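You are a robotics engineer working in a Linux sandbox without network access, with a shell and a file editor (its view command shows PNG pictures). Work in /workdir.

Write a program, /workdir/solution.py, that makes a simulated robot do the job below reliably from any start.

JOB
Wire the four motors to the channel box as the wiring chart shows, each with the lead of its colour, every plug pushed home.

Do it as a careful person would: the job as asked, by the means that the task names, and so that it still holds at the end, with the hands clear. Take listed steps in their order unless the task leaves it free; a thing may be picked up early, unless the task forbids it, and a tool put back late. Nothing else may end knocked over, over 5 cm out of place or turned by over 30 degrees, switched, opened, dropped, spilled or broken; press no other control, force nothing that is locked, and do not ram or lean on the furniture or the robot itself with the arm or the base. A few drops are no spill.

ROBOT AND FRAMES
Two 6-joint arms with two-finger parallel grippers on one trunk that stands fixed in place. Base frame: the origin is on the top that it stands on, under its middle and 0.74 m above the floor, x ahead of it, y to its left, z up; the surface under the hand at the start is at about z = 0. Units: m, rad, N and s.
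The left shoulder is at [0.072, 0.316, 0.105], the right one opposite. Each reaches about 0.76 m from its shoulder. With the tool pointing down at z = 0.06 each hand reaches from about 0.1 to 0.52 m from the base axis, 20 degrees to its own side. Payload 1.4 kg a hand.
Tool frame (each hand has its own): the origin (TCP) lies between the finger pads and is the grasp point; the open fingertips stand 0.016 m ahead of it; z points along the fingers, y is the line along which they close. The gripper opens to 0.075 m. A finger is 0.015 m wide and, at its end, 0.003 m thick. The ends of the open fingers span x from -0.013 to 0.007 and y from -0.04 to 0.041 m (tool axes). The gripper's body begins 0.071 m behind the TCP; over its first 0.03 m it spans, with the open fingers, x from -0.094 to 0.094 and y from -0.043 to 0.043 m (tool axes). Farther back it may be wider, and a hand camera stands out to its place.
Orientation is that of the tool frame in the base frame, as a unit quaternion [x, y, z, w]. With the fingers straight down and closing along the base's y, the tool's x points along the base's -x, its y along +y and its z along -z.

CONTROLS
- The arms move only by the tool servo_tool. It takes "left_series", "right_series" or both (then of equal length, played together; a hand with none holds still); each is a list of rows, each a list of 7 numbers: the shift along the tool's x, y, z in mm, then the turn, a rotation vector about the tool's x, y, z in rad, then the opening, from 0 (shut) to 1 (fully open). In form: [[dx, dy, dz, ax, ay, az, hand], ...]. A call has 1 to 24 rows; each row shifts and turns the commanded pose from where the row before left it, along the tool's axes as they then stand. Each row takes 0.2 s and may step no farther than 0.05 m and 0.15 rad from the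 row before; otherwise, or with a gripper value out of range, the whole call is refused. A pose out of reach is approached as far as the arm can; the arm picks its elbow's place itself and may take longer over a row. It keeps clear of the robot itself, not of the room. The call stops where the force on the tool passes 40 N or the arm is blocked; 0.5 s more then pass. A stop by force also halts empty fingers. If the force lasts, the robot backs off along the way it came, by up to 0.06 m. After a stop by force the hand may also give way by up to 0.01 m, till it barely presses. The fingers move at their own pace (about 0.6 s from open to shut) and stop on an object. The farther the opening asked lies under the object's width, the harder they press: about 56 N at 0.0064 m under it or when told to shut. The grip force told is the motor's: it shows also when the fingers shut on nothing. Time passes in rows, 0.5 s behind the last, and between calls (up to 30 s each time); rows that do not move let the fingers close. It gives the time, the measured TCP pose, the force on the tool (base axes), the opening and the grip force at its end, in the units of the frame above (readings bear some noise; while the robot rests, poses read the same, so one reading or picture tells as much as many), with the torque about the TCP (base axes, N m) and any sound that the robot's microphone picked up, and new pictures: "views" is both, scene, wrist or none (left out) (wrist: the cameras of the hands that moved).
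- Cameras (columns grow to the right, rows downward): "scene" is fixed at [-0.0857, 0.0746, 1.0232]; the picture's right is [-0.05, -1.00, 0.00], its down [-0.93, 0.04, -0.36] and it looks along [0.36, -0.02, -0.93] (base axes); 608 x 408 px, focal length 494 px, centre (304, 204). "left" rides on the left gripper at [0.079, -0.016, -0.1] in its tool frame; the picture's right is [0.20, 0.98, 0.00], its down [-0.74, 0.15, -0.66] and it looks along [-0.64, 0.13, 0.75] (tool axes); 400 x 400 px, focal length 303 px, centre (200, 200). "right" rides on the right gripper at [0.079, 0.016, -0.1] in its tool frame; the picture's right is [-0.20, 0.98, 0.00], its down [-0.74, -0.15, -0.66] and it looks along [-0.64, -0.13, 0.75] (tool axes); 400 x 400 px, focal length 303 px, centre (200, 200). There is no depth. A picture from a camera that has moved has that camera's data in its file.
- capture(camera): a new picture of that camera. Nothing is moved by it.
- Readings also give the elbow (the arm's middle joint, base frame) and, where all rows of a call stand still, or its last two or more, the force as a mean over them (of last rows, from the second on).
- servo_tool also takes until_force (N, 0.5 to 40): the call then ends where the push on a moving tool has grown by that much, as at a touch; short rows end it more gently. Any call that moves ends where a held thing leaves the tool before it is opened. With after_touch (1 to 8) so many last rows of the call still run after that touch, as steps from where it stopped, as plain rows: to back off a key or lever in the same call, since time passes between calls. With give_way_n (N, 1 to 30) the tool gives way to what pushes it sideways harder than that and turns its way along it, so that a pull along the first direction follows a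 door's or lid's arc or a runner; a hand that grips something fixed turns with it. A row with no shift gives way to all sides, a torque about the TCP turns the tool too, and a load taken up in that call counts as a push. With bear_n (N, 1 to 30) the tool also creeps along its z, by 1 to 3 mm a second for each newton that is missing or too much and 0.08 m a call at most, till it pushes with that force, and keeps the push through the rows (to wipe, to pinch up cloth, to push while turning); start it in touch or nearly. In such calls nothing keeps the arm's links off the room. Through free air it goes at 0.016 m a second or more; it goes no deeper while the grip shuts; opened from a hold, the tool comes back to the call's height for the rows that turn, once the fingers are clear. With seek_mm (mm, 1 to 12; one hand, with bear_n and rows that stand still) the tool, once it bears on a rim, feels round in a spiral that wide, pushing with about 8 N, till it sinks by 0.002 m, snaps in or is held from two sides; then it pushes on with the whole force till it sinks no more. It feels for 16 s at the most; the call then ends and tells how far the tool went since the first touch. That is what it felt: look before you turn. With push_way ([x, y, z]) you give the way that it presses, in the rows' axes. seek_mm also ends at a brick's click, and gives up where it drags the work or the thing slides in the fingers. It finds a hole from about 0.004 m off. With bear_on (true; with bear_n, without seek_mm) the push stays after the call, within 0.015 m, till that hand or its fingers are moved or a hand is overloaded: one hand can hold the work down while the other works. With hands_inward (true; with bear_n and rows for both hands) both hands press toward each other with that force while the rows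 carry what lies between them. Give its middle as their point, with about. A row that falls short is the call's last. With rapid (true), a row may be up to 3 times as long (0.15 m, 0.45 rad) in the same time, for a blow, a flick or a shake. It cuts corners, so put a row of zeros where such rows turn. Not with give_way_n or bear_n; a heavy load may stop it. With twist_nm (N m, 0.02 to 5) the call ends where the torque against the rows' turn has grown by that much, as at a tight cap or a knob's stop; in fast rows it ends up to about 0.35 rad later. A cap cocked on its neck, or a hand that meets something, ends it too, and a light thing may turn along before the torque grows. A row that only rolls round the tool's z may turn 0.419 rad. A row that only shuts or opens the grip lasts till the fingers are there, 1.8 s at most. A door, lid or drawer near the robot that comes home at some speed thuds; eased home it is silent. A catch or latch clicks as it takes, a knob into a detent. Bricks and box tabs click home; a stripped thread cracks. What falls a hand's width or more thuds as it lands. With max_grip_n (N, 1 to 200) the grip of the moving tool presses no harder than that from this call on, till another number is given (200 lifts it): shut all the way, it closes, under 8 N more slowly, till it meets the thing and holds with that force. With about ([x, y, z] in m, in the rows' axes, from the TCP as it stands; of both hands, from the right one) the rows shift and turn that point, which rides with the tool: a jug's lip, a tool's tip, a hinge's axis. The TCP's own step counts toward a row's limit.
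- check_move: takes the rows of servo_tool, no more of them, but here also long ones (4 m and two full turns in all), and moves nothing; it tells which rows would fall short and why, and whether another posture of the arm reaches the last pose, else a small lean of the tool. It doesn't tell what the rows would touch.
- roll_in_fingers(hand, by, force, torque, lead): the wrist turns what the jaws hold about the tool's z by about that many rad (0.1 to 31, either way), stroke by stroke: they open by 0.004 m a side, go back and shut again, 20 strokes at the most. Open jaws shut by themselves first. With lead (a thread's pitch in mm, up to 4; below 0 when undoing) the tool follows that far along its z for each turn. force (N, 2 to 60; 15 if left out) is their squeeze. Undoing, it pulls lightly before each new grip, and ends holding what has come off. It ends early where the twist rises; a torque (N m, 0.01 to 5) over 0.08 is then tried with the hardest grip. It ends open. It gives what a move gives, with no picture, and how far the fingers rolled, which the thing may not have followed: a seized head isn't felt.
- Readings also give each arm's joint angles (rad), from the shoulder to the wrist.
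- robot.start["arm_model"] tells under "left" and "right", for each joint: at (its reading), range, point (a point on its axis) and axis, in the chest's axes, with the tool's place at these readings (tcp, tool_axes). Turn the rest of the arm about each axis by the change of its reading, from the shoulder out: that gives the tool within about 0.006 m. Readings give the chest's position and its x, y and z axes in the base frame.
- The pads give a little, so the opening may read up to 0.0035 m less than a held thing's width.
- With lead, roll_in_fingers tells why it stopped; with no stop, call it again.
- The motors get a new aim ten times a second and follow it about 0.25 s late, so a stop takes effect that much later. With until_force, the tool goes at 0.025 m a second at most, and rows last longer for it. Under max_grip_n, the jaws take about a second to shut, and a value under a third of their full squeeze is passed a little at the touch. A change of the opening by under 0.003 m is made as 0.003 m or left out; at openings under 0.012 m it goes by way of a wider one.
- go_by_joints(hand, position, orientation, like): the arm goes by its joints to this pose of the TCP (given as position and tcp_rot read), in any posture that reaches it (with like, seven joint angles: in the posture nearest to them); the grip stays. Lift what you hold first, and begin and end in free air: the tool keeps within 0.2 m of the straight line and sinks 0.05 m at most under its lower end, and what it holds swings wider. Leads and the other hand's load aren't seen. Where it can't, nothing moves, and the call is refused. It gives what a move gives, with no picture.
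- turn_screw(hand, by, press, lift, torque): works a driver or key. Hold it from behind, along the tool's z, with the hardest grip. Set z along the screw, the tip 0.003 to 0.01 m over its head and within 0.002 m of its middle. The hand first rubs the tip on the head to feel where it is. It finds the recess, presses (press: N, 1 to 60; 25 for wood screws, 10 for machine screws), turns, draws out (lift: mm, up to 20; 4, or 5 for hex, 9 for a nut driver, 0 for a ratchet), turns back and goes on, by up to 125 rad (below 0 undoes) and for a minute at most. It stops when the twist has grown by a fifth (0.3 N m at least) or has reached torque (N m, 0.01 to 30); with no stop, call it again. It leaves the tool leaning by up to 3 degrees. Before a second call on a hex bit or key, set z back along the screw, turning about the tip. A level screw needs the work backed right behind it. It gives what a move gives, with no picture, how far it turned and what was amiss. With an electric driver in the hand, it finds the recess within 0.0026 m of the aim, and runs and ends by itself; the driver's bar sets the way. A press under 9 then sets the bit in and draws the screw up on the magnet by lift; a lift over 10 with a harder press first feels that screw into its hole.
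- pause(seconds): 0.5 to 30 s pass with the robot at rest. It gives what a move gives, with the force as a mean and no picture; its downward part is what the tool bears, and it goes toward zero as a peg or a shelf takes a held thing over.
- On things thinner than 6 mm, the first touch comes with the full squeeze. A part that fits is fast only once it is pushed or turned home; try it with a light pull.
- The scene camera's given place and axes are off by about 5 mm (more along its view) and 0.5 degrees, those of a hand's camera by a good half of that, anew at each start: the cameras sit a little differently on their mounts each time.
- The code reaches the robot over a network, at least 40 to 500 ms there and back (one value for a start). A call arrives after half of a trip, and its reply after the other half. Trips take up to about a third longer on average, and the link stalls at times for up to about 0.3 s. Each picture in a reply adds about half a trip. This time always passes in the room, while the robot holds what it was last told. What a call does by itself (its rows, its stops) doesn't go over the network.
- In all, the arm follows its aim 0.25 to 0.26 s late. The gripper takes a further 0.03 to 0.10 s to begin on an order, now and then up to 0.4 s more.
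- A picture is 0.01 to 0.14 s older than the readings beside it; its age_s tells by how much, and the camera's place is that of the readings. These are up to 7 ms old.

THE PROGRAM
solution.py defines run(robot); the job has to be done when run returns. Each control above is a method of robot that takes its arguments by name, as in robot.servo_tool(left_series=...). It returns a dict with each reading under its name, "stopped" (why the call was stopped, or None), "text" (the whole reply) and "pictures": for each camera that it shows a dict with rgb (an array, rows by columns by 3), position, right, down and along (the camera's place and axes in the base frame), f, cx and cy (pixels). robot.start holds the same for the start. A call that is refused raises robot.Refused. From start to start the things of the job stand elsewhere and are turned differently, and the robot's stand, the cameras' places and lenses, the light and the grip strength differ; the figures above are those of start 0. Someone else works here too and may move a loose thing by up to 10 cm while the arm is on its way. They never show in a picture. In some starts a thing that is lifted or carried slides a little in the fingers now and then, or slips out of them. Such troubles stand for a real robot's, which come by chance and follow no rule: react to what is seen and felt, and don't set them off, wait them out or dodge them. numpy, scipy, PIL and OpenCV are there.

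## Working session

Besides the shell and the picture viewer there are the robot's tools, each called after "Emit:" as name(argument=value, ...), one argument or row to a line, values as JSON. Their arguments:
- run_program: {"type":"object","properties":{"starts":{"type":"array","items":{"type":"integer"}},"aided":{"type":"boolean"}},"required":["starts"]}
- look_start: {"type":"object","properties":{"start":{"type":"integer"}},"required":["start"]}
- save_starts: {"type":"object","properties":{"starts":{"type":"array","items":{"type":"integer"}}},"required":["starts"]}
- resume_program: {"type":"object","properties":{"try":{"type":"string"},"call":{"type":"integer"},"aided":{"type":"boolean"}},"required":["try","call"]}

Start 0 reads:
clock: 0.0
left_position: [0.1881, 0.5238, 0.114]
left_tcp_rot: [-0.008, 1.0, -0.008, -0.011]
left_force: [-0.4, 0.5, -0.2]
left_wrist_torque: [0.02, 0.0, 0.03]
left_finger_gap: 0.0749
left_grasp_force: 0.0
left_joint angles: [-0.913, 0.066, 0.0, 1.805, 1.297, 1.58, -0.895]
left_elbow: [0.0831, 0.3299, 0.368]
right_position: [0.4004, -0.2928, 0.1225]
right_tcp_rot: [0.004, 1.0, 0.01, -0.002]
right_force: [0.2, 1.3, -0.5]
right_wrist_torque: [0.04, -0.03, -0.03]
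right_finger_gap: 0.0749
right_grasp_force: 0.1
right_joint angles: [0.009, 0.445, 0.0, 1.29, 1.41, 1.55, 0.016]
right_elbow: [0.1939, -0.299, 0.3429]
chest position: [-0.0001, 0.0, 0.1049]
chest axes: [[1.0, 0.0, 0.0], [0.0, 1.0, 0.0], [0.0, 0.0, 1.0]]
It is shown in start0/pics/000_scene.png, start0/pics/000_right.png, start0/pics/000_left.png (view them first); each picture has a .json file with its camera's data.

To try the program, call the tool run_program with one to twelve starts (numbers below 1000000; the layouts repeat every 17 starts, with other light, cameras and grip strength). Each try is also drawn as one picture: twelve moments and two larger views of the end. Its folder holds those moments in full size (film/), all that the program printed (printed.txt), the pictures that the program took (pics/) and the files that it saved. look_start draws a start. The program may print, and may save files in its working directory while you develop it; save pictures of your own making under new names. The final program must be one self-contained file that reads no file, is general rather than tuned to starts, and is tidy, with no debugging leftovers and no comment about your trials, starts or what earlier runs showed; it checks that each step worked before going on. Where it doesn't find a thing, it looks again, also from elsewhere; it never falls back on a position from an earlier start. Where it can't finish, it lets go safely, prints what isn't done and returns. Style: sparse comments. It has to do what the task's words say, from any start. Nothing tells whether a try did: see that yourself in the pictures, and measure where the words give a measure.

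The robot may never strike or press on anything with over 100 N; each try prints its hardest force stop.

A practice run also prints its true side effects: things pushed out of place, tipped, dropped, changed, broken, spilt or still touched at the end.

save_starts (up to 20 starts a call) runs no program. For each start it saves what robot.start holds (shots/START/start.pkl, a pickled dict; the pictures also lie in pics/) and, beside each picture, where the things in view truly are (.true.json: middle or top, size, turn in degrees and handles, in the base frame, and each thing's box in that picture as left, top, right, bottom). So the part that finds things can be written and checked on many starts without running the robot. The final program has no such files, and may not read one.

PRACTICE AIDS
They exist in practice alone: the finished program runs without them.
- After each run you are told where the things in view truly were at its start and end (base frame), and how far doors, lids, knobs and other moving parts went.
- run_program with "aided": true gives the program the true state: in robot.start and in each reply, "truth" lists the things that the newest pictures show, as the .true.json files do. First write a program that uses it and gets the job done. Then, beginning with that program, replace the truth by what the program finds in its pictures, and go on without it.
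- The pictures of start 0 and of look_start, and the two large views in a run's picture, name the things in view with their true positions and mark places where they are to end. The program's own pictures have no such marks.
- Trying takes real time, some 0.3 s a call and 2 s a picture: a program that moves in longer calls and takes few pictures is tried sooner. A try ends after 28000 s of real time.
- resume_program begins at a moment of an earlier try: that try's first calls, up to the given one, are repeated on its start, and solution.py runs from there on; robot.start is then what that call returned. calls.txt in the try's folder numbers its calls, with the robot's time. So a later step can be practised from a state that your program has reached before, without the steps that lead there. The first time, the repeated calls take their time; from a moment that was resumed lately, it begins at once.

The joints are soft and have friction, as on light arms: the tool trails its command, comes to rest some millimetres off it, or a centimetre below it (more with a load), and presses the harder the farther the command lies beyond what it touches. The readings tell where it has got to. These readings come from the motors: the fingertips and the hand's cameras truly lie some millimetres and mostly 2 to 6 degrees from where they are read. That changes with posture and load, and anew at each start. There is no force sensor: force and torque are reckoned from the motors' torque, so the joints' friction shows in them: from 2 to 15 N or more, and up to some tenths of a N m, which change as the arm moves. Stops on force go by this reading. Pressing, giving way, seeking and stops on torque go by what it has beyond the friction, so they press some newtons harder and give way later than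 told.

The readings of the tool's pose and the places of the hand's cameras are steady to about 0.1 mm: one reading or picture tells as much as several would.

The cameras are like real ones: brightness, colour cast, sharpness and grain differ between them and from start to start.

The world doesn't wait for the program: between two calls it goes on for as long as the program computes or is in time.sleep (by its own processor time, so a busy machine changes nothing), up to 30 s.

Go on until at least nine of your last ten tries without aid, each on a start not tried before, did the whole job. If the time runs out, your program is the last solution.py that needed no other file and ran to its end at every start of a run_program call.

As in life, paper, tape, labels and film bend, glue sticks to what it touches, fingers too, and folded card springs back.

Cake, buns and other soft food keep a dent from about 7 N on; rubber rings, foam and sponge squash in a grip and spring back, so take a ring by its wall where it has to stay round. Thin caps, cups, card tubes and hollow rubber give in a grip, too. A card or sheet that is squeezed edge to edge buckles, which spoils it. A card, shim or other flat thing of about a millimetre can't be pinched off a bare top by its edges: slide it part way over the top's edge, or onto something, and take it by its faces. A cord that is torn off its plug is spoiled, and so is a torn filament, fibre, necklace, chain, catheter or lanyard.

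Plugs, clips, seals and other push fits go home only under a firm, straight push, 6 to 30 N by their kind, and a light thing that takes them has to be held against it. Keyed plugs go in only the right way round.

```bash
cd /workdir; ls -laR . | head -50; cat start0/pics/*.json; nproc; free -g; python3 -V; pip list 2>/dev/null
```

```text
.:
total 16
drwxr-xr-x  4 agent agent 4096 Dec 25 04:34 .
drwxr-xr-x 22 root  root  4096 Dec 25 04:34 ..
drwxr-xr-x  2 agent agent 4096 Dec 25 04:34 pics
drwxr-xr-x  3 agent agent 4096 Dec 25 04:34 start0

./pics:
total 8
drwxr-xr-x 2 agent agent 4096 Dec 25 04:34 .
drwxr-xr-x 4 agent agent 4096 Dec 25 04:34 ..

./start0:
total 12
drwxr-xr-x 3 agent agent 4096 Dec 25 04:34 .
drwxr-xr-x 4 agent agent 4096 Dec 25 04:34 ..
drwxr-xr-x 2 agent agent 4096 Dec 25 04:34 pics

./start0/pics:
total 796
drwxr-xr-x 2 agent agent   4096 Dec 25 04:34 .
drwxr-xr-x 3 agent agent   4096 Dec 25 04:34 ..
-rw-r--r-- 1 agent agent    199 Jan  1  1970 000_left.json
-rw-r--r-- 1 agent agent 192844 Jan  1  1970 000_left.png
-rw-r--r-- 1 agent agent    198 Jan  1  1970 000_right.json
-rw-r--r-- 1 agent agent 210961 Jan  1  1970 000_right.png
-rw-r--r-- 1 agent agent    199 Jan  1  1970 000_scene.json
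-rw-r--r-- 1 agent agent 383608 Jan  1  1970 000_scene.png
{"position": [0.1112, 0.5074, 0.2168], "right": [-0.2192, 0.9756, -0.0115], "down": [0.7508, 0.1762, 0.6366], "along": [0.6231, 0.1309, -0.7711], "f": 303.4, "cx": 200.0, "cy": 200.0, "age_s": 0.021}{"position": [0.3227, -0.2772, 0.2232], "right": [0.2096, 0.9777, 0.0186], "down": [0.7393, -0.1709, 0.6514], "along": [0.64, -0.1228, -0.7585], "f": 303.4, "cx": 200.0, "cy": 200.0, "age_s": 0.049}{"position": [-0.0857, 0.0746, 1.0232], "right": [-0.0479, -0.9989, 0.0], "down": [-0.9327, 0.0448, -0.358], "along": [0.3575, -0.0172, -0.9337], "f": 493.6, "cx": 304.0, "cy": 204.0, "age_s": 0.083}2
               total        used        free      shared  buff/cache   available
Mem:               3           0           3           0           0           3
Swap:              0           0           0
Python 3.13.15
```

View /workdir/start0/pics/000_scene.png

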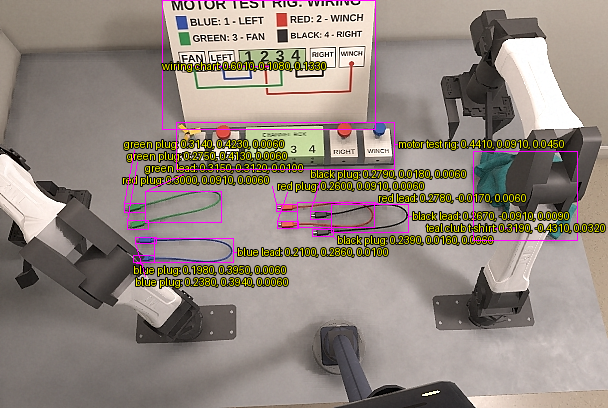

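View /workdir/start0/pics/000_right.png

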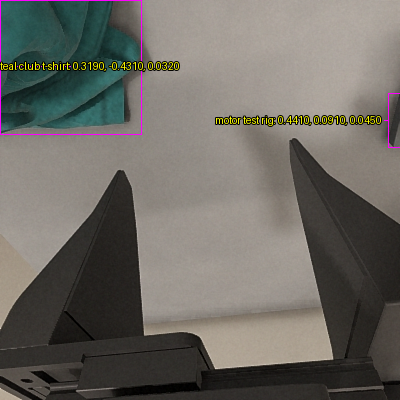

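View /workdir/start0/pics/000_left.png

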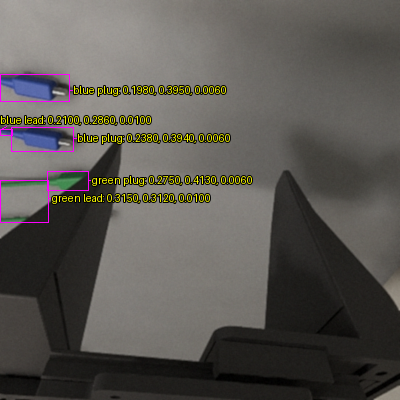

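Emit:
save_starts(
  starts=[0,1,2,3,4,5,6,7,8,9,10,11,12,13,14,15,16],
)

```text
shots/0: start.pkl, pics/000_scene.true.json, pics/000_right.true.json, pics/000_left.true.json
shots/1: start.pkl, pics/000_scene.true.json, pics/000_right.true.json, pics/000_left.true.json
shots/2: start.pkl, pics/000_scene.true.json, pics/000_right.true.json, pics/000_left.true.json
shots/3: start.pkl, pics/000_scene.true.json, pics/000_right.true.json, pics/000_left.true.json
shots/4: start.pkl, pics/000_scene.true.json, pics/000_right.true.json, pics/000_left.true.json
shots/5: start.pkl, pics/000_scene.true.json, pics/000_right.true.json, pics/000_left.true.json
shots/6: start.pkl, pics/000_scene.true.json, pics/000_right.true.json, pics/000_left.true.json
shots/7: start.pkl, pics/000_scene.true.json, pics/000_right.true.json, pics/000_left.true.json
shots/8: start.pkl, pics/000_scene.true.json, pics/000_right.true.json, pics/000_left.true.json
shots/9: start.pkl, pics/000_scene.true.json, pics/000_right.true.json, pics/000_left.true.json
shots/10: start.pkl, pics/000_scene.true.json, pics/000_right.true.json, pics/000_left.true.json
shots/11: start.pkl, pics/000_scene.true.json, pics/000_right.true.json, pics/000_left.true.json
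shots/12: start.pkl, pics/000_scene.true.json, pics/000_right.true.json, pics/000_left.true.json
shots/13: start.pkl, pics/000_scene.true.json, pics/000_right.true.json, pics/000_left.true.json
shots/14: start.pkl, pics/000_scene.true.json, pics/000_right.true.json, pics/000_left.true.json
shots/15: start.pkl, pics/000_scene.true.json, pics/000_right.true.json, pics/000_left.true.json
shots/16: start.pkl, pics/000_scene.true.json, pics/000_right.true.json, pics/000_left.true.json
```

Emit:
look_start(
  start=1,
)

```text
clock: 0.0
left_position: [0.3972, 0.2924, 0.1196]
left_tcp_rot: [-0.004, 1.0, -0.011, -0.003]
left_force: [0.3, -0.6, 0.0]
left_wrist_torque: [-0.02, -0.03, 0.01]
left_finger_gap: 0.0749
left_grasp_force: 0.0
left_joint angles: [0.009, 0.433, 0.0, 1.319, 1.395, 1.55, 0.019]
left_elbow: [0.1908, 0.299, 0.345]
right_position: [0.399, -0.2923, 0.1223]
right_tcp_rot: [0.005, 1.0, 0.011, -0.006]
right_force: [-0.8, -0.2, -0.7]
right_wrist_torque: [0.0, -0.01, -0.02]
right_finger_gap: 0.0749
right_grasp_force: 0.1
right_joint angles: [0.009, 0.447, 0.0, 1.288, 1.417, 1.548, 0.019]
right_elbow: [0.1939, -0.2991, 0.343]
chest position: [-0.0001, 0.0002, 0.105]
chest axes: [[1.0, 0.0, 0.0], [0.0, 1.0, 0.0], [0.0, 0.0, 1.0]]
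pictures: runs/002_start1/pics/000_scene.png, runs/002_start1/pics/000_right.png, runs/002_start1/pics/000_left.png
```

```bash
cd /workdir; ls -R shots/0 runs; cat shots/0/pics/000_scene.true.json; python3 -c "
import pickle
d=pickle.load(open('shots/0/start.pkl','rb'))
for k,v in d.items():
    if k=='pictures':
        for c,p in v.items(): print(c,{a:(b if a!='rgb' else b.shape) for a,b in p.items()})
    else: print(k,repr(v))
import numpy, scipy, cv2, PIL
print(numpy.__version__, scipy.__version__, cv2.__version__, PIL.__version__)
"; python3 -c "help('modules')" 2>/dev/null | tail -90; which gcc cc g++
```

```text
runs:
002_start1

runs/002_start1:
pics

runs/002_start1/pics:
000_left.json
000_left.png
000_right.json
000_right.png
000_scene.json
000_scene.png

shots/0:
pics
start.pkl

shots/0/pics:
000_left.json
000_left.png
000_left.true.json
000_right.json
000_right.png
000_right.true.json
000_scene.json
000_scene.png
000_scene.true.json
{"time_s": 0.0, "things": [{"name": "blue lead", "centre": [0.21, 0.286, 0.01], "corners": [[0.189, 0.216, 0.021], [0.216, 0.214, 0.006], [0.237, 0.373, 0.006], [0.197, 0.374, 0.006]], "top_z": 0.026, "box": [154, 238, 233, 262]}, {"name": "blue plug", "centre": [0.198, 0.395, 0.006], "size": [0.012, 0.012, 0.046], "yaw": 18.0, "tilt": 90, "foot_top_z": [0.0, 0.012], "box": [133, 255, 154, 262]}, {"name": "blue plug", "centre": [0.238, 0.394, 0.006], "size": [0.012, 0.012, 0.046], "yaw": 6.0, "tilt": 90, "foot_top_z": [0.0, 0.012], "box": [135, 237, 156, 243]}, {"name": "red lead", "centre": [0.278, -0.017, 0.006], "corners": [[0.258, -0.086, 0.011], [0.292, -0.089, 0.002], [0.3, 0.071, 0.006], [0.26, 0.07, 0.006]], "top_z": 0.013, "box": [297, 202, 374, 227]}, {"name": "red plug", "centre": [0.26, 0.091, 0.006], "size": [0.012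, 0.012, 0.046], "yaw": 23.0, "tilt": 90, "foot_top_z": [0.0, 0.012], "box": [277, 221, 298, 228]}, {"name": "red plug", "centre": [0.3, 0.091, 0.006], "size": [0.012, 0.012, 0.046], "yaw": 6.0, "tilt": 90, "foot_top_z": [0.0, 0.012], "box": [276, 204, 297, 211]}, {"name": "green lead", "centre": [0.315, 0.312, 0.01], "corners": [[0.279, 0.393, 0.006], [0.314, 0.239, 0.021], [0.34, 0.244, 0.006], [0.318, 0.402, 0.006]], "top_z": 0.026, "box": [145, 191, 221, 222]}, {"name": "green plug", "centre": [0.275, 0.413, 0.006], "size": [0.012, 0.012, 0.046], "yaw": 34.0, "tilt": 90, "foot_top_z": [0.0, 0.012], "box": [127, 220, 148, 229]}, {"name": "green plug", "centre": [0.314, 0.423, 0.006], "size": [0.012, 0.012, 0.046], "yaw": 21.0, "tilt": 90, "foot_top_z": [0.0, 0.012], "box": [124, 203, 145, 212]}, {"name": "black lead", "centre": [0.267, -0.091, 0.009], "corners": [[0.24, -0.004, 0.006], [0.258, -0.163, 0.017], [0.287, -0.161, 0.005], [0.28, -0.002, 0.006]], "top_z": 0.021, "box": [331, 204, 408, 232]}, {"name": "black plug", "centre": [0.239, 0.016, 0.006], "size": [0.012, 0.012, 0.046], "yaw": 26.0, "tilt": 90, "foot_top_z": [0.0, 0.012], "box": [312, 229, 333, 236]}, {"name": "black plug", "centre": [0.279, 0.018, 0.006], "size": [0.012, 0.012, 0.046], "yaw": 12.0, "tilt": 90, "foot_top_z": [0.0, 0.012], "box": [310, 211, 331, 219]}, {"name": "teal club t-shirt", "centre": [0.319, -0.431, 0.032], "corners": [[0.202, -0.478, 0.008], [0.275, -0.53, 0.002], [0.419, -0.36, 0.004], [0.37, -0.33, 0.004]], "top_z": 0.111, "own_corners": [[0.315, -0.352, 0.001], [0.323, -0.424, 0.001], [0.221, -0.48, 0.001], [0.396, -0.376, 0.001]], "lies_open": 0.2, "neck": [0.297, -0.515, 0.005], "box": [473, 151, 577, 240]}, {"name": "motor test rig", "centre": [0.441, 0.091, 0.045], "size":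 [0.49, 0.085, 0.09], "yaw": -91.0, "tilt": 0, "foot_top_z": [0.0, 0.09], "box": [176, 122, 394, 169]}, {"name": "wiring chart", "centre": [0.601, 0.108, 0.133], "size": [0.42, 0.193, 0.265], "yaw": -90.0, "tilt": 0, "foot_top_z": [0.0, 0.265], "box": [162, 0, 375, 129]}]}stopped None
text 'clock: 0.0\nleft_position: [0.1881, 0.5238, 0.114]\nleft_tcp_rot: [-0.008, 1.0, -0.008, -0.011]\nleft_force: [-0.4, 0.5, -0.2]\nleft_wrist_torque: [0.02, 0.0, 0.03]\nleft_finger_gap: 0.0749\nleft_grasp_force: 0.0\nleft_joint angles: [-0.913, 0.066, 0.0, 1.805, 1.297, 1.58, -0.895]\nleft_elbow: [0.0831, 0.3299, 0.368]\nright_position: [0.4004, -0.2928, 0.1225]\nright_tcp_rot: [0.004, 1.0, 0.01, -0.002]\nright_force: [0.2, 1.3, -0.5]\nright_wrist_torque: [0.04, -0.03, -0.03]\nright_finger_gap: 0.0749\nright_grasp_force: 0.1\nright_joint angles: [0.009, 0.445, 0.0, 1.29, 1.41, 1.55, 0.016]\nright_elbow: [0.1939, -0.299, 0.3429]\nchest position: [-0.0001, 0.0, 0.1049]\nchest axes: [[1.0, 0.0, 0.0], [0.0, 1.0, 0.0], [0.0, 0.0, 1.0]]'
clock 0.0
left_position [0.1881, 0.5238, 0.114]
left_tcp_rot [-0.008, 1.0, -0.008, -0.011]
left_force [-0.4, 0.5, -0.2]
left_wrist_torque [0.02, 0.0, 0.03]
left_finger_gap 0.0749
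left_grasp_force 0.0
left_joint angles [-0.913, 0.066, 0.0, 1.805, 1.297, 1.58, -0.895]
left_elbow [0.0831, 0.3299, 0.368]
right_position [0.4004, -0.2928, 0.1225]
right_tcp_rot [0.004, 1.0, 0.01, -0.002]
right_force [0.2, 1.3, -0.5]
right_wrist_torque [0.04, -0.03, -0.03]
right_finger_gap 0.0749
right_grasp_force 0.1
right_joint angles [0.009, 0.445, 0.0, 1.29, 1.41, 1.55, 0.016]
right_elbow [0.1939, -0.299, 0.3429]
chest position [-0.0001, 0.0, 0.1049]
chest axes [[1.0, 0.0, 0.0], [0.0, 1.0, 0.0], [0.0, 0.0, 1.0]]
scene {'position': array([-0.0857,  0.0746,  1.0232]), 'right': array([-0.0479, -0.9989,  0.    ]), 'down': array([-0.9327,  0.0448, -0.358 ]), 'along': array([ 0.3575, -0.0172, -0.9337]), 'f': 493.6, 'cx': 304.0, 'cy': 204.0, 'age_s': 0.083, 'rgb': (408, 608, 3)}
right {'position': array([ 0.3227, -0.2772,  0.2232]), 'right': array([0.2096, 0.9777, 0.0186]), 'down': array([ 0.7393, -0.1709,  0.6514]), 'along': array([ 0.64  , -0.1228, -0.7585]), 'f': 303.4, 'cx': 200.0, 'cy': 200.0, 'age_s': 0.049, 'rgb': (400, 400, 3)}
left {'position': array([0.1112, 0.5074, 0.2168]), 'right': array([-0.2192,  0.9756, -0.0115]), 'down': array([0.7508, 0.1762, 0.6366]), 'along': array([ 0.6231,  0.1309, -0.7711]), 'f': 303.4, 'cx': 200.0, 'cy': 200.0, 'age_s': 0.021, 'rgb': (400, 400, 3)}
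arm_model {'left': {'at': [-0.91228, 0.0665, 0.0, 1.80467, 1.29713, 1.579, -0.89553], 'range': [[-2.58309, 3.01942], [-1.53589, 2.05949], [0.0, 0.0], [0.03491, 3.05433], [-1.53589, 1.53589], [0.03491, 3.10669], [-2.05949, 2.05949]], 'point': [[0.06, 0.3, -0.0409], [0.0723, 0.3158, 0.0], [0.0723, 0.3158, 0.0], [0.083, 0.3297, 0.2635], [0.2371, 0.5288, 0.2483], [0.26, 0.5585, 0.1732], [0.235, 0.5267, 0.139]], 'axis': [[0.0, 0.0, -1.0], [-0.7909, 0.6119, 0.0], [0.0, 0.0, 0.0], [-0.7909, 0.6119, 0.0], [-0.7909, 0.6119, 0.0], [0.6117, 0.7906, -0.0268], [0.0229, 0.0161, 0.9996]], 'slides': [False, False, False, False, False, False, False], 'tcp': [0.188, 0.5239, 0.0091], 'tool_axes': [[-0.9996, -0.0165, 0.0232], [-0.0169, 0.9997, -0.0158], [-0.0229, -0.0161, -0.9996]]}, 'right': {'at': [0.0089, 0.44488, 0.0, 1.28927, 1.4097, 1.5502, 0.01588], 'range': [[-2.58309, 3.01942], [-1.53589, 2.05949], [0.0, 0.0], [0.03491, 3.05433], [-1.53589, 1.53589], [0.03491, 3.10669], [-2.05949, 2.05949]], 'point': [[0.06, -0.3, -0.0409], [0.08, -0.2998, 0.0], [0.08, -0.2998, 0.0], [0.1936, -0.2988, 0.2383], [0.4451, -0.2965, 0.2577], [0.4844, -0.2962, 0.1836], [0.4448, -0.2958, 0.1484]], 'axis': [[0.0, 0.0, 1.0], [-0.0089, 1.0, 0.0], [0.0, 0.0, 0.0], [-0.0089, 1.0, 0.0], [-0.0089, 1.0, 0.0], [-1.0, -0.0089, 0.0023], [-0.0025, 0.0206, -0.9998]], 'slides': [False, False, False, False, False, False, False], 'tcp': [0.4005, -0.2928, 0.0175], 'tool_axes': [[-1.0, 0.007, 0.0026], [0.007, 0.9998, 0.0206], [-0.0025, 0.0206, -0.9998]]}}
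2.3.5 1.16.1 4.12.0 12.3.0

Please wait a moment while I gather a list of all available modules...

OpenGL              _stat               fcntl               readline
PIL                 _statistics         filecmp             reprlib
__future__          _string             fileinput           resource
__hello__           _strptime           fnmatch             rlcompleter
__phello__          _struct             fractions           robot_link
_abc                _suggestions        fsspec              runpy
_aix_support        _symtable           ftplib              sched
_android_support    _sysconfig          functools           scipy
_apple_support      _sysconfigdata__linux_x86_64-linux-gnu gc                  secrets
_ast                _testbuffer         genericpath         select
_asyncio            _testcapi           getopt              selectors
_bisect             _testclinic         getpass             shelve
_blake2             _testclinic_limited gettext             shlex
_bz2                _testexternalinspection glfw                shutil
_codecs             _testimportmultiple glob                signal
_codecs_cn          _testinternalcapi   graphlib            site
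_codecs_hk          _testlimitedcapi    grp                 smtplib
_codecs_iso2022     _testmultiphase     gzip                socket
_codecs_jp          _testsinglephase    hashlib             socketserver
_codecs_kr          _thread             heapq               sqlite3
_codecs_tw          _threading_local    hmac                sre_compile
_collections        _tokenize           html                sre_constants
_collections_abc    _tracemalloc        http                sre_parse
_colorize           _typing             idlelib             ssl
_compat_pickle      _uuid               imaplib             stat
_compression        _warnings           importlib           statistics
_contextvars        _weakref            importlib_resources string
_csv                _weakrefset         inspect             stringprep
_ctypes             _xxtestfuzz         io                  struct
_ctypes_test        _zoneinfo           ipaddress           subprocess
_curses             abc                 itertools           symtable
_curses_panel       absl                json                sys
_datetime           antigravity         keyword             sysconfig
_dbm                argparse            linecache           syslog
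_decimal            array               locale              tabnanny
_elementtree        ast                 logging             tarfile
_functools          asyncio             lzma                tempfile
_gdbm               atexit              mailbox             termios
_hashlib            base64              marshal             test
_heapq              bdb                 math                textwrap
_imp                binascii            mimetypes           this
_interpchannels     bisect              mmap                threading
_interpqueues       builtins            modulefinder        time
_interpreters       bz2                 mujoco              timeit
_io                 cProfile            multiprocessing     tkinter
_ios_support        calendar            netrc               token
_json               cmath               ntpath              tokenize
_locale             cmd                 nturl2path          tomllib
_lsprof             code                numbers             trace
_lzma               codecs              numpy               traceback
_markupbase         codeop              opcode              tracemalloc
_md5                collections         operator            tty
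_multibytecodec     colorsys            optparse            turtle
_multiprocessing    compileall          os                  turtledemo
_opcode             concurrent          pathlib             types
_opcode_metadata    configparser        pdb                 typing
_operator           contextlib          pickle              typing_extensions
_osx_support        contextvars         pickletools         unicodedata
_pickle             copy                pkgutil             unittest
_posixshmem         copyreg             platform            urllib
_posixsubprocess    csv                 plistlib            uuid
_py_abc             ctypes              poplib              venv
_pydatetime         curses              posix               warnings
_pydecimal          cv2                 posixpath           wave
_pyio               dataclasses         pprint              weakref
_pylong             datetime            profile             webbrowser
_pyrepl             dbm                 pstats              wsgiref
_queue              decimal             pty                 xml
_random             difflib             pwd                 xmlrpc
_sha1               dis                 py_compile          xxlimited
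_sha2               doctest             pyclbr              xxlimited_35
_sha3               email               pydoc               xxsubtype
_signal             encodings           pydoc_data          zipapp
_sitebuiltins       ensurepip           pyexpat             zipfile
_socket             enum                queue               zipimport
_sqlite3            errno               quopri              zipp
_sre                etils               random              zlib
_ssl                faulthandler        re                  zoneinfo

Enter any module name to get more help.  Or, type "modules spam" to search
for modules whose name or summary contain the string "spam".
which: no gcc in (/usr/local/sbin:/usr/local/bin:/usr/sbin:/usr/bin:/sbin:/bin)
which: no cc in (/usr/local/sbin:/usr/local/bin:/usr/sbin:/usr/bin:/sbin:/bin)
which: no g++ in (/usr/local/sbin:/usr/local/bin:/usr/sbin:/usr/bin:/sbin:/bin)
```

```bash
cd /workdir; mkdir -p v; python3 -c "
from PIL import Image
for k in range(3):
    W=Image.new('RGB',(608*2,408*3))
    for i in range(6):
        s=k*6+i
        if s>16: break
        W.paste(Image.open(f'shots/{s}/pics/000_scene.png'),((i%2)*608,(i//2)*408))
    W.save(f'v/all{k}.png')
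"
```

```text
(no output)
```

View /workdir/v/all0.png

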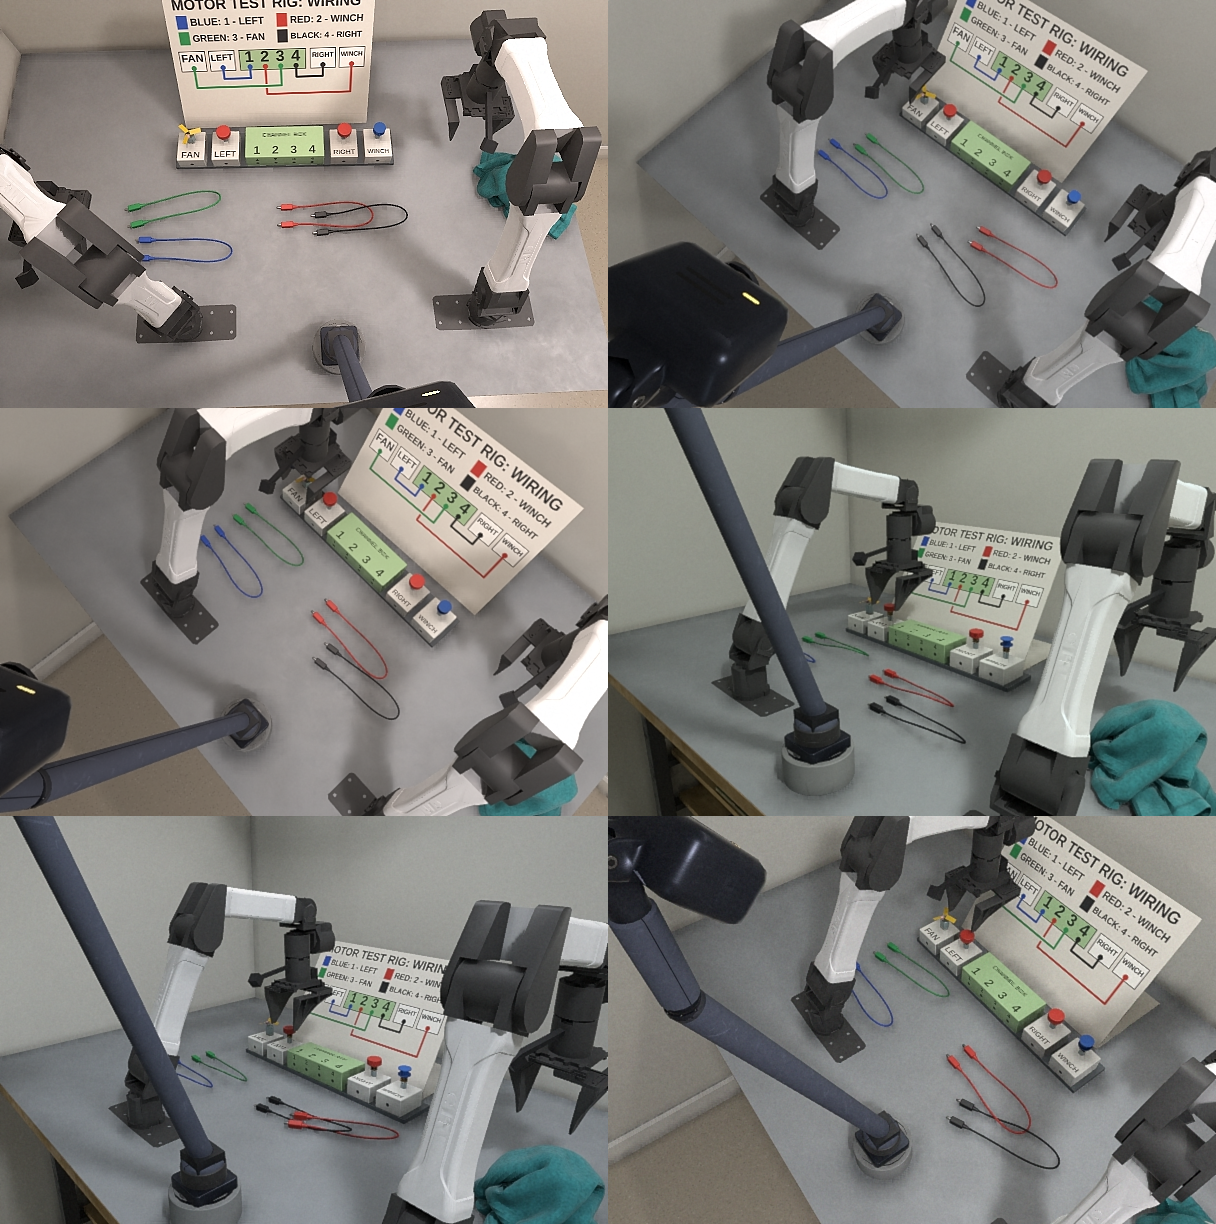

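View /workdir/v/all1.png

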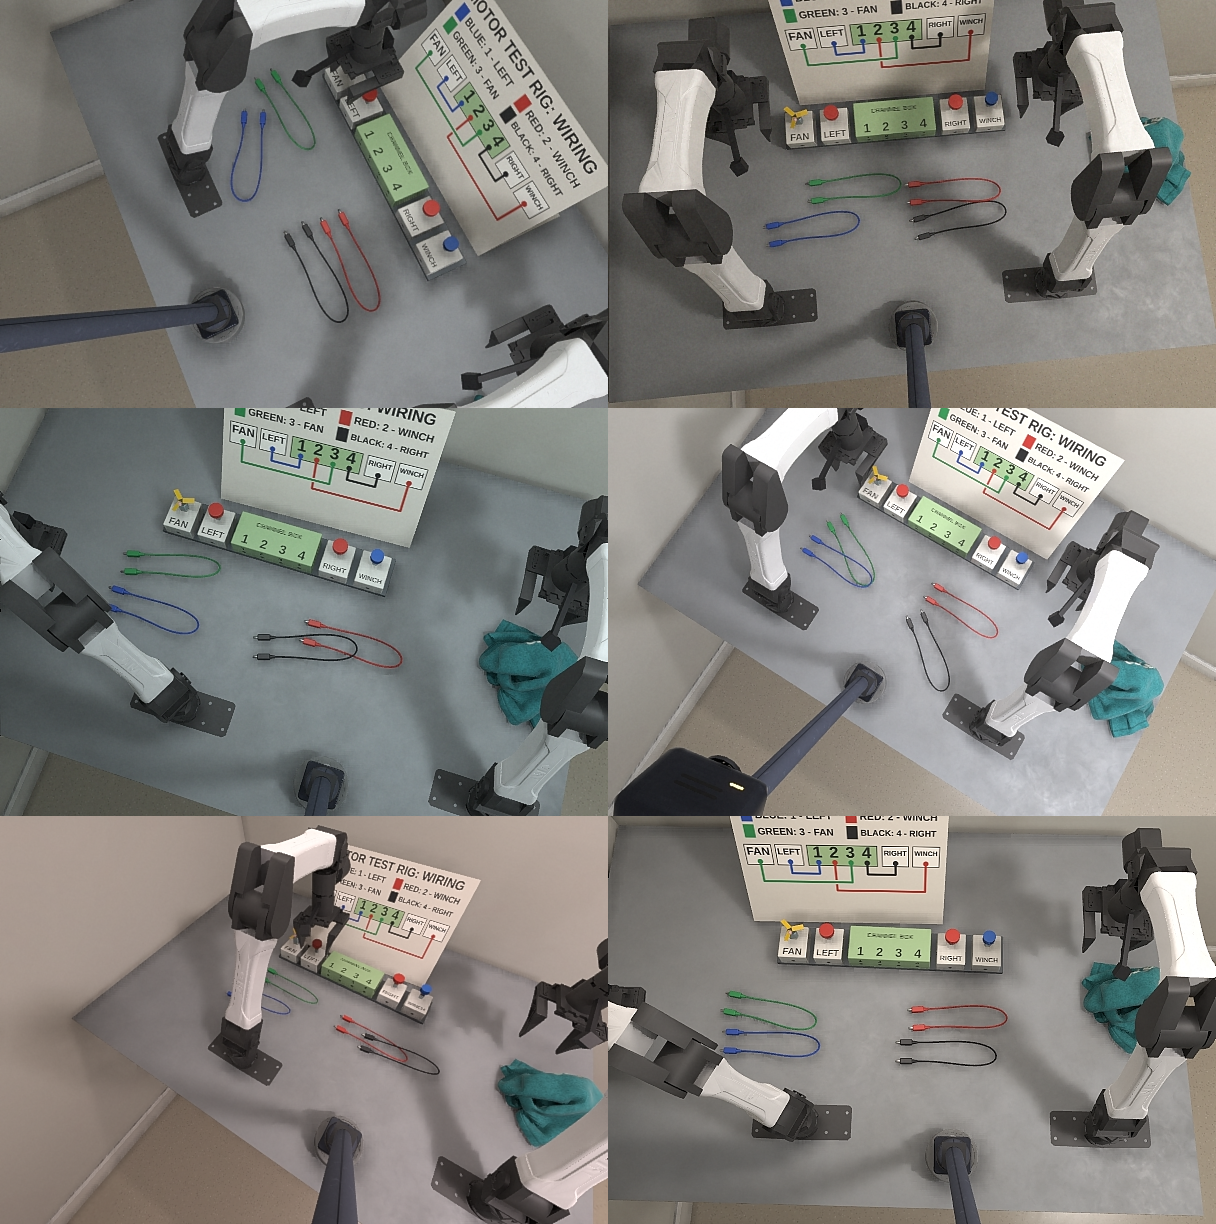

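View /workdir/v/all2.png

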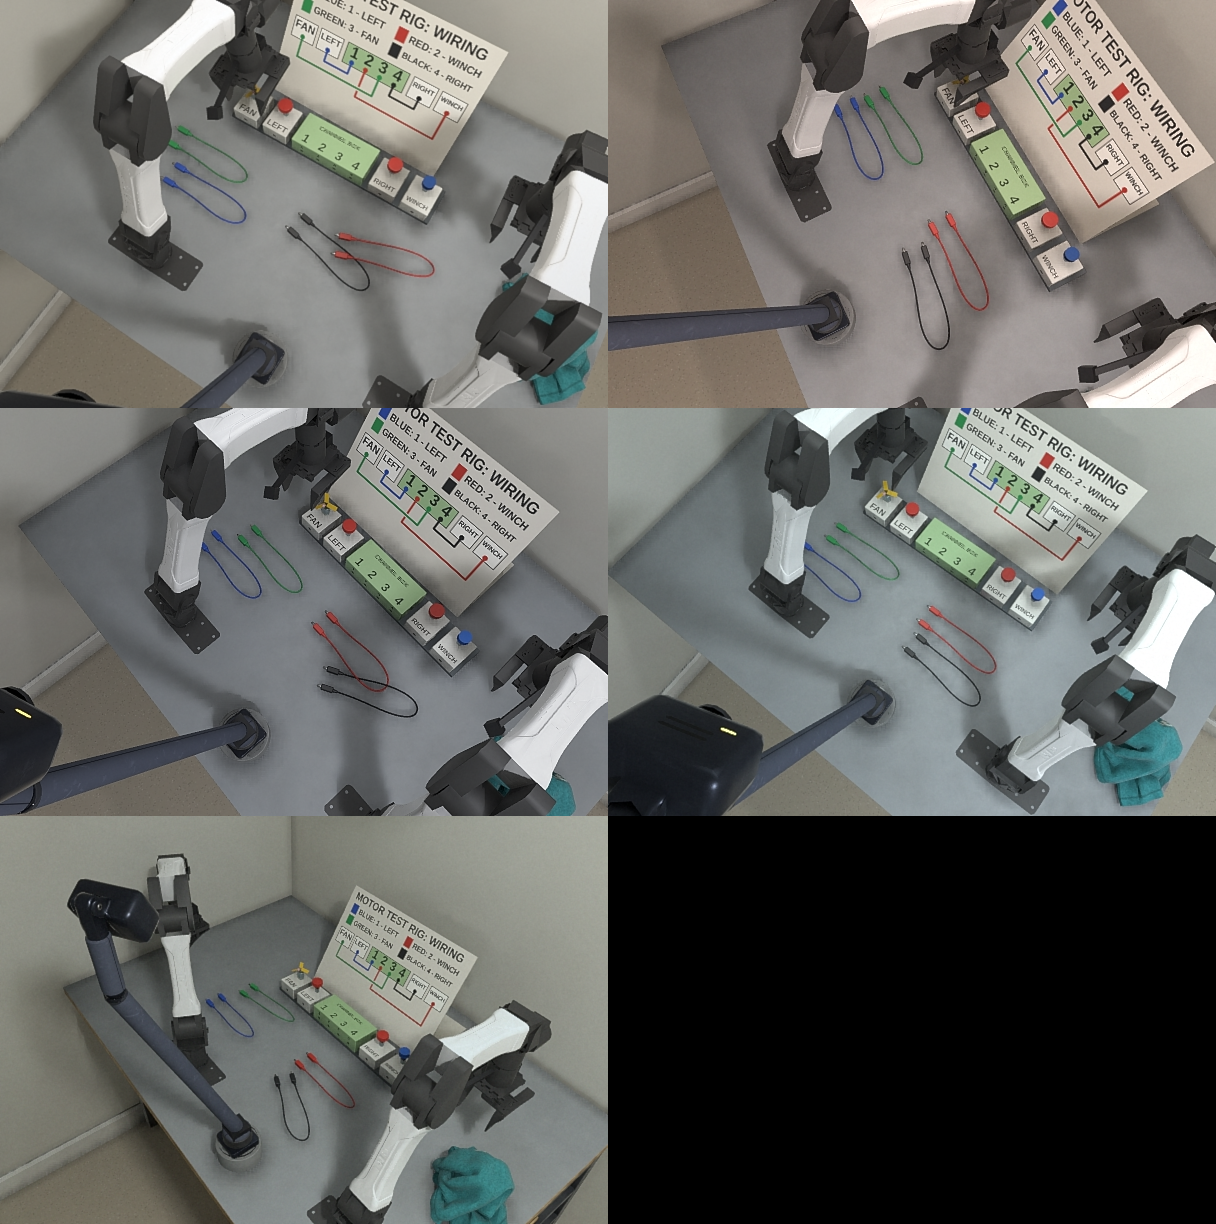

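```bash
cd /workdir; python3 -c "
import json,pickle
for s in range(17):
    d=pickle.load(open(f'shots/{s}/start.pkl','rb'))
    p=d['pictures']['scene']
    print(s,'cam',p['position'],p['f'],p['rgb'].shape,'L',d['left_position'],'R',d['right_position'], d['pictures']['left']['f'])
    seen={}
    for c in ['scene','left','right']:
      for t in json.load(open(f'shots/{s}/pics/000_{c}.true.json'))['things']:
        seen[(t['name'],tuple(t['centre']))]=t
    for k,t in sorted(seen.items()):
        if 'lead' in t['name']: continue
        print('    ',t['name'],t['centre'],t.get('yaw'),t.get('tilt'),t.get('size') if 'plug' not in t['name'] else '')
"
```

```text
0 cam [-0.0857  0.0746  1.0232] 493.6 (408, 608, 3) L [0.1881, 0.5238, 0.114] R [0.4004, -0.2928, 0.1225] 303.4
     black plug [0.239, 0.016, 0.006] 26.0 90 
     black plug [0.279, 0.018, 0.006] 12.0 90 
     blue plug [0.198, 0.395, 0.006] 18.0 90 
     blue plug [0.238, 0.394, 0.006] 6.0 90 
     green plug [0.275, 0.413, 0.006] 34.0 90 
     green plug [0.314, 0.423, 0.006] 21.0 90 
     motor test rig [0.441, 0.091, 0.045] -91.0 0 [0.49, 0.085, 0.09]
     red plug [0.26, 0.091, 0.006] 23.0 90 
     red plug [0.3, 0.091, 0.006] 6.0 90 
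     teal club t-shirt [0.319, -0.431, 0.032] None None None
     wiring chart [0.601, 0.108, 0.133] -90.0 0 [0.42, 0.193, 0.265]
1 cam [-0.0555 -0.1229  0.964 ] 450.2 (408, 608, 3) L [0.3972, 0.2924, 0.1196] R [0.399, -0.2923, 0.1223] 303.4
     black plug [0.188, 0.041, 0.006] 8.0 90 
     black plug [0.227, 0.033, 0.006] -4.0 90 
     blue plug [0.201, 0.36, 0.006] 20.0 90 
     blue plug [0.241, 0.36, 0.006] 8.0 90 
     green plug [0.269, 0.303, 0.006] 19.0 90 
     green plug [0.309, 0.302, 0.006] 6.0 90 
     motor test rig [0.445, 0.05, 0.045] -90.0 0 [0.49, 0.085, 0.09]
     red plug [0.256, -0.057, 0.006] 29.0 90 
     red plug [0.296, -0.05, 0.006] 17.0 90 
     teal club t-shirt [0.319, -0.481, 0.032] None None None
     wiring chart [0.603, 0.094, 0.133] -90.0 0 [0.42, 0.193, 0.265]
2 cam [ 0.0011 -0.1475  0.9764] 474.0 (408, 608, 3) L [0.3981, 0.2919, 0.111] R [0.4003, -0.2921, 0.1225] 303.4
     black plug [0.194, -0.007, 0.006] 29.0 90 
     black plug [0.233, -0.001, 0.006] 16.0 90 
     blue plug [0.196, 0.378, 0.006] 17.0 90 
     blue plug [0.236, 0.375, 0.006] 4.0 90 
     green plug [0.287, 0.369, 0.006] 25.0 90 
     green plug [0.327, 0.373, 0.006] 13.0 90 
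     motor test rig [0.437, 0.104, 0.045] -91.0 0 [0.49, 0.085, 0.09]
     red plug [0.259, 0.07, 0.006] 20.0 90 
     red plug [0.299, 0.07, 0.006] 8.0 90 
     teal club t-shirt [0.319, -0.431, 0.032] None None None
     wiring chart [0.606, 0.058, 0.133] -89.0 0 [0.42, 0.193, 0.265]
3 cam [-0.3587 -0.5223  0.4379] 507.9 (408, 608, 3) L [0.4003, 0.2931, 0.1149] R [0.399, -0.2934, 0.1223] 303.4
     black plug [0.18, 0.08, 0.006] 20.0 90 
     black plug [0.22, 0.08, 0.006] 8.0 90 
     green plug [0.294, 0.453, 0.006] 25.0 90 
     green plug [0.333, 0.457, 0.006] 13.0 90 
     motor test rig [0.445, 0.2, 0.045] -90.0 0 [0.49, 0.085, 0.09]
     red plug [0.259, 0.17, 0.006] 20.0 90 
     red plug [0.299, 0.17, 0.006] 8.0 90 
     teal club t-shirt [0.319, -0.331, 0.032] None None None
     wiring chart [0.6, 0.2, 0.133] -90.0 0 [0.42, 0.193, 0.265]
4 cam [-0.307  -0.5304  0.4887] 509.1 (408, 608, 3) L [0.4009, 0.2917, 0.1249] R [0.3973, -0.2926, 0.1286] 303.4
     black plug [0.245, 0.179, 0.006] -76.0 90 
     black plug [0.284, 0.187, 0.006] -9.0 90 
     green plug [0.283, 0.485, 0.006] 17.0 90 
     green plug [0.323, 0.483, 0.006] 5.0 90 
     motor test rig [0.445, 0.2, 0.045] -90.0 0 [0.49, 0.085, 0.09]
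     red plug [0.248, 0.086, 0.008] 34.0 90 
     red plug [0.279, 0.105, 0.006] -21.0 90 
     teal club t-shirt [0.319, -0.331, 0.032] None None None
     wiring chart [0.6, 0.2, 0.133] -90.0 0 [0.42, 0.193, 0.265]
5 cam [-0.165  -0.3222  0.8895] 531.1 (408, 608, 3) L [0.3984, 0.2915, 0.1155] R [0.3992, -0.2912, 0.1227] 303.4
     black plug [0.136, -0.033, 0.006] 46.0 90 
     black plug [0.173, -0.016, 0.006] 50.0 90 
     blue plug [0.188, 0.396, 0.006] 5.0 90 
     green plug [0.246, 0.382, 0.006] 32.0 90 
     green plug [0.285, 0.39, 0.006] 19.0 90 
     motor test rig [0.388, 0.134, 0.045] -89.0 0 [0.49, 0.085, 0.09]
     red plug [0.209, 0.07, 0.006] 20.0 90 
     red plug [0.249, 0.07, 0.006] 9.0 90 
     teal club t-shirt [0.269, -0.431, 0.032] None None None
     wiring chart [0.55, 0.142, 0.133] -90.0 0 [0.42, 0.193, 0.265]
6 cam [ 0.0961 -0.1414  1.0216] 530.0 (408, 608, 3) L [0.3974, 0.2916, 0.1156] R [0.3997, -0.2925, 0.1224] 303.4
     black plug [0.184, 0.076, 0.006] 24.0 90 
     black plug [0.224, 0.079, 0.006] 12.0 90 
     blue plug [0.209, 0.358, 0.006] -8.0 90 
     blue plug [0.244, 0.339, 0.006] -18.0 90 
     green plug [0.271, 0.414, 0.006] 27.0 90 
     green plug [0.31, 0.419, 0.006] 14.0 90 
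     motor test rig [0.439, 0.133, 0.045] -91.0 0 [0.49, 0.085, 0.09]
     red plug [0.259, 0.07, 0.006] 20.0 90 
     red plug [0.299, 0.07, 0.006] 8.0 90 
     teal club t-shirt [0.319, -0.431, 0.032] None None None
     wiring chart [0.6, 0.1, 0.133] -90.0 0 [0.42, 0.193, 0.265]
7 cam [ 0.1142 -0.0022  0.9786] 445.0 (408, 608, 3) L [0.3997, 0.2923, 0.1155] R [0.3996, -0.2929, 0.1224] 303.4
     black plug [0.183, -0.041, 0.006] 31.0 90 
     black plug [0.223, -0.034, 0.006] 18.0 90 
     blue plug [0.197, 0.279, 0.006] 28.0 90 
     blue plug [0.236, 0.284, 0.006] 15.0 90 
     green plug [0.283, 0.184, 0.006] 23.0 90 
     green plug [0.322, 0.186, 0.006] 11.0 90 
     motor test rig [0.445, 0.0, 0.045] -90.0 0 [0.49, 0.085, 0.09]
     red plug [0.259, -0.03, 0.006] 20.0 90 
     red plug [0.299, -0.03, 0.006] 8.0 90 
     teal club t-shirt [0.319, -0.531, 0.032] None None None
     wiring chart [0.6, 0.0, 0.133] -90.0 0 [0.42, 0.193, 0.265]
8 cam [0.0089 0.0342 1.0943] 559.3 (408, 608, 3) L [0.188, 0.6301, 0.1086] R [0.3995, -0.2927, 0.1227] 303.4
     black plug [0.198, 0.179, 0.006] 39.0 90 
     black plug [0.236, 0.191, 0.006] 26.0 90 
     blue plug [0.202, 0.51, 0.006] 20.0 90 
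     blue plug [0.241, 0.51, 0.006] 8.0 90 
     green plug [0.287, 0.501, 0.006] 36.0 90 
     green plug [0.325, 0.511, 0.006] 23.0 90 
     red plug [0.254, 0.101, 0.006] 23.0 90 
     red plug [0.294, 0.102, 0.006] 10.0 90 
     teal club t-shirt [0.319, -0.331, 0.032] None None None
9 cam [ 0.0671 -0.088   1.0155] 405.0 (408, 608, 3) L [0.3993, 0.2919, 0.1151] R [0.3993, -0.2921, 0.1226] 303.4
     black plug [0.181, -0.015, 0.006] -15.0 90 
     black plug [0.214, -0.038, 0.006] -28.0 90 
     blue plug [0.202, 0.31, 0.006] 21.0 90 
     blue plug [0.242, 0.31, 0.006] 13.0 90 
     green plug [0.291, 0.296, 0.006] -59.0 90 
     green plug [0.326, 0.277, 0.006] -23.0 90 
     motor test rig [0.441, 0.038, 0.045] -90.0 0 [0.49, 0.085, 0.09]
     red plug [0.259, -0.03, 0.006] 20.0 90 
     red plug [0.299, -0.03, 0.006] 8.0 90 
     teal club t-shirt [0.319, -0.531, 0.032] None None None
     wiring chart [0.605, -0.021, 0.133] -90.0 0 [0.42, 0.193, 0.265]
10 cam [-0.0991  0.0357  0.6278] 255.8 (408, 608, 3) L [0.3983, 0.2921, 0.1108] R [0.398, -0.2918, 0.1223] 303.4
     black plug [0.238, 0.038, 0.006] 29.0 90 
     black plug [0.278, 0.043, 0.006] 0.0 90 
     green plug [0.336, 0.403, 0.006] 5.0 90 
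     motor test rig [0.439, 0.174, 0.045] -91.0 0 [0.49, 0.085, 0.09]
     red plug [0.259, 0.12, 0.006] 19.0 90 
     red plug [0.299, 0.12, 0.006] 9.0 90 
     teal club t-shirt [0.319, -0.381, 0.032] None None None
     wiring chart [0.608, 0.184, 0.133] -87.0 0 [0.42, 0.193, 0.265]
11 cam [-0.0251  0.0761  1.0984] 540.9 (408, 608, 3) L [0.1875, 0.6306, 0.1088] R [0.3991, -0.2933, 0.1232] 303.4
     black plug [0.188, 0.093, 0.006] 22.0 90 
     black plug [0.228, 0.094, 0.006] 9.0 90 
     blue plug [0.201, 0.46, 0.006] 20.0 90 
     blue plug [0.241, 0.46, 0.006] 8.0 90 
     green plug [0.284, 0.47, 0.006] 10.0 90 
     green plug [0.324, 0.463, 0.006] -2.0 90 
     motor test rig [0.434, 0.134, 0.045] -91.0 0 [0.49, 0.085, 0.09]
     red plug [0.261, 0.069, 0.006] 25.0 90 
     red plug [0.3, 0.072, 0.006] 13.0 90 
     teal club t-shirt [0.319, -0.381, 0.032] None None None
12 cam [-0.0025 -0.0952  1.0004] 501.8 (408, 608, 3) L [0.3951, 0.2918, 0.1202] R [0.3993, -0.2924, 0.1227] 303.4
     black plug [0.243, 0.081, 0.006] 10.0 90 
     black plug [0.282, 0.074, 0.006] -3.0 90 
     blue plug [0.2, 0.367, 0.006] 20.0 90 
     blue plug [0.24, 0.367, 0.006] 8.0 90 
     green plug [0.276, 0.415, 0.006] 20.0 90 
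     green plug [0.316, 0.415, 0.006] 8.0 90 
     motor test rig [0.445, 0.1, 0.045] -90.0 0 [0.49, 0.085, 0.09]
     red plug [0.254, -0.027, 0.006] 39.0 90 
     red plug [0.292, -0.014, 0.006] 27.0 90 
     teal club t-shirt [0.319, -0.431, 0.032] None None None
     wiring chart [0.605, 0.101, 0.133] -91.0 0 [0.42, 0.193, 0.265]
13 cam [ 0.0951 -0.1612  1.0046] 512.1 (408, 608, 3) L [0.3994, 0.2922, 0.1151] R [0.3998, -0.292, 0.1224] 303.4
     black plug [0.183, 0.04, 0.006] 11.0 90 
     black plug [0.223, 0.034, 0.006] -1.0 90 
     blue plug [0.196, 0.402, 0.006] 19.0 90 
     blue plug [0.235, 0.401, 0.006] 7.0 90 
     green plug [0.266, 0.392, 0.006] 25.0 90 
     green plug [0.306, 0.396, 0.006] 13.0 90 
     motor test rig [0.445, 0.1, 0.045] -90.0 0 [0.49, 0.085, 0.09]
     red plug [0.259, 0.07, 0.006] 20.0 90 
     red plug [0.299, 0.07, 0.006] 8.0 90 
     teal club t-shirt [0.319, -0.431, 0.032] None None None
     wiring chart [0.607, 0.119, 0.133] -90.0 0 [0.42, 0.193, 0.265]
14 cam [ 0.0198 -0.1641  0.9809] 476.2 (408, 608, 3) L [0.3989, 0.2923, 0.1273] R [0.3978, -0.2934, 0.1263] 303.4
     black plug [0.186, -0.038, 0.006] 51.0 90 
     black plug [0.221, -0.018, 0.006] 53.0 90 
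     blue plug [0.196, 0.399, 0.006] 20.0 90 
     blue plug [0.236, 0.399, 0.006] 8.0 90 
     green plug [0.274, 0.348, 0.006] 20.0 90 
     green plug [0.314, 0.348, 0.006] 7.0 90 
     motor test rig [0.442, 0.053, 0.045] -91.0 0 [0.49, 0.085, 0.09]
     red plug [0.259, 0.07, 0.006] 19.0 90 
     red plug [0.299, 0.07, 0.006] 7.0 90 
     teal club t-shirt [0.319, -0.431, 0.032] None None None
     wiring chart [0.6, 0.1, 0.133] -90.0 0 [0.42, 0.193, 0.265]
15 cam [-0.0101 -0.114   1.0095] 455.6 (408, 608, 3) L [0.3991, 0.2925, 0.1054] R [0.4007, -0.2926, 0.1225] 303.4
     black plug [0.139, 0.006, 0.006] 18.0 90 
     black plug [0.179, 0.004, 0.006] 5.0 90 
     blue plug [0.191, 0.36, 0.006] 8.0 90 
     green plug [0.239, 0.321, 0.006] 23.0 90 
     green plug [0.279, 0.323, 0.006] 10.0 90 
     motor test rig [0.386, 0.064, 0.045] -89.0 0 [0.49, 0.085, 0.09]
     red plug [0.209, 0.02, 0.006] 20.0 90 
     red plug [0.249, 0.02, 0.006] 8.0 90 
     teal club t-shirt [0.269, -0.481, 0.032] None None None
     wiring chart [0.557, 0.027, 0.133] -92.0 0 [0.42, 0.193, 0.265]
16 cam [-0.3151 -0.6334  1.0761] 560.5 (408, 608, 3) L [0.1878, 0.6295, 0.1089] R [0.4004, -0.2928, 0.1222] 303.4
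     black plug [0.182, 0.11, 0.006] -2.0 90 
     black plug [0.219, 0.095, 0.006] -15.0 90 
     blue plug [0.202, 0.46, 0.006] 20.0 90 
     blue plug [0.241, 0.46, 0.006] 8.0 90 
     green plug [0.3, 0.435, 0.006] 28.0 90 
     green plug [0.34, 0.441, 0.006] 16.0 90 
     motor test rig [0.435, 0.146, 0.045] -90.0 0 [0.49, 0.085, 0.09]
     red plug [0.259, 0.12, 0.006] 20.0 90 
     red plug [0.299, 0.12, 0.006] 8.0 90 
     teal club t-shirt [0.319, -0.381, 0.032] None None None
```

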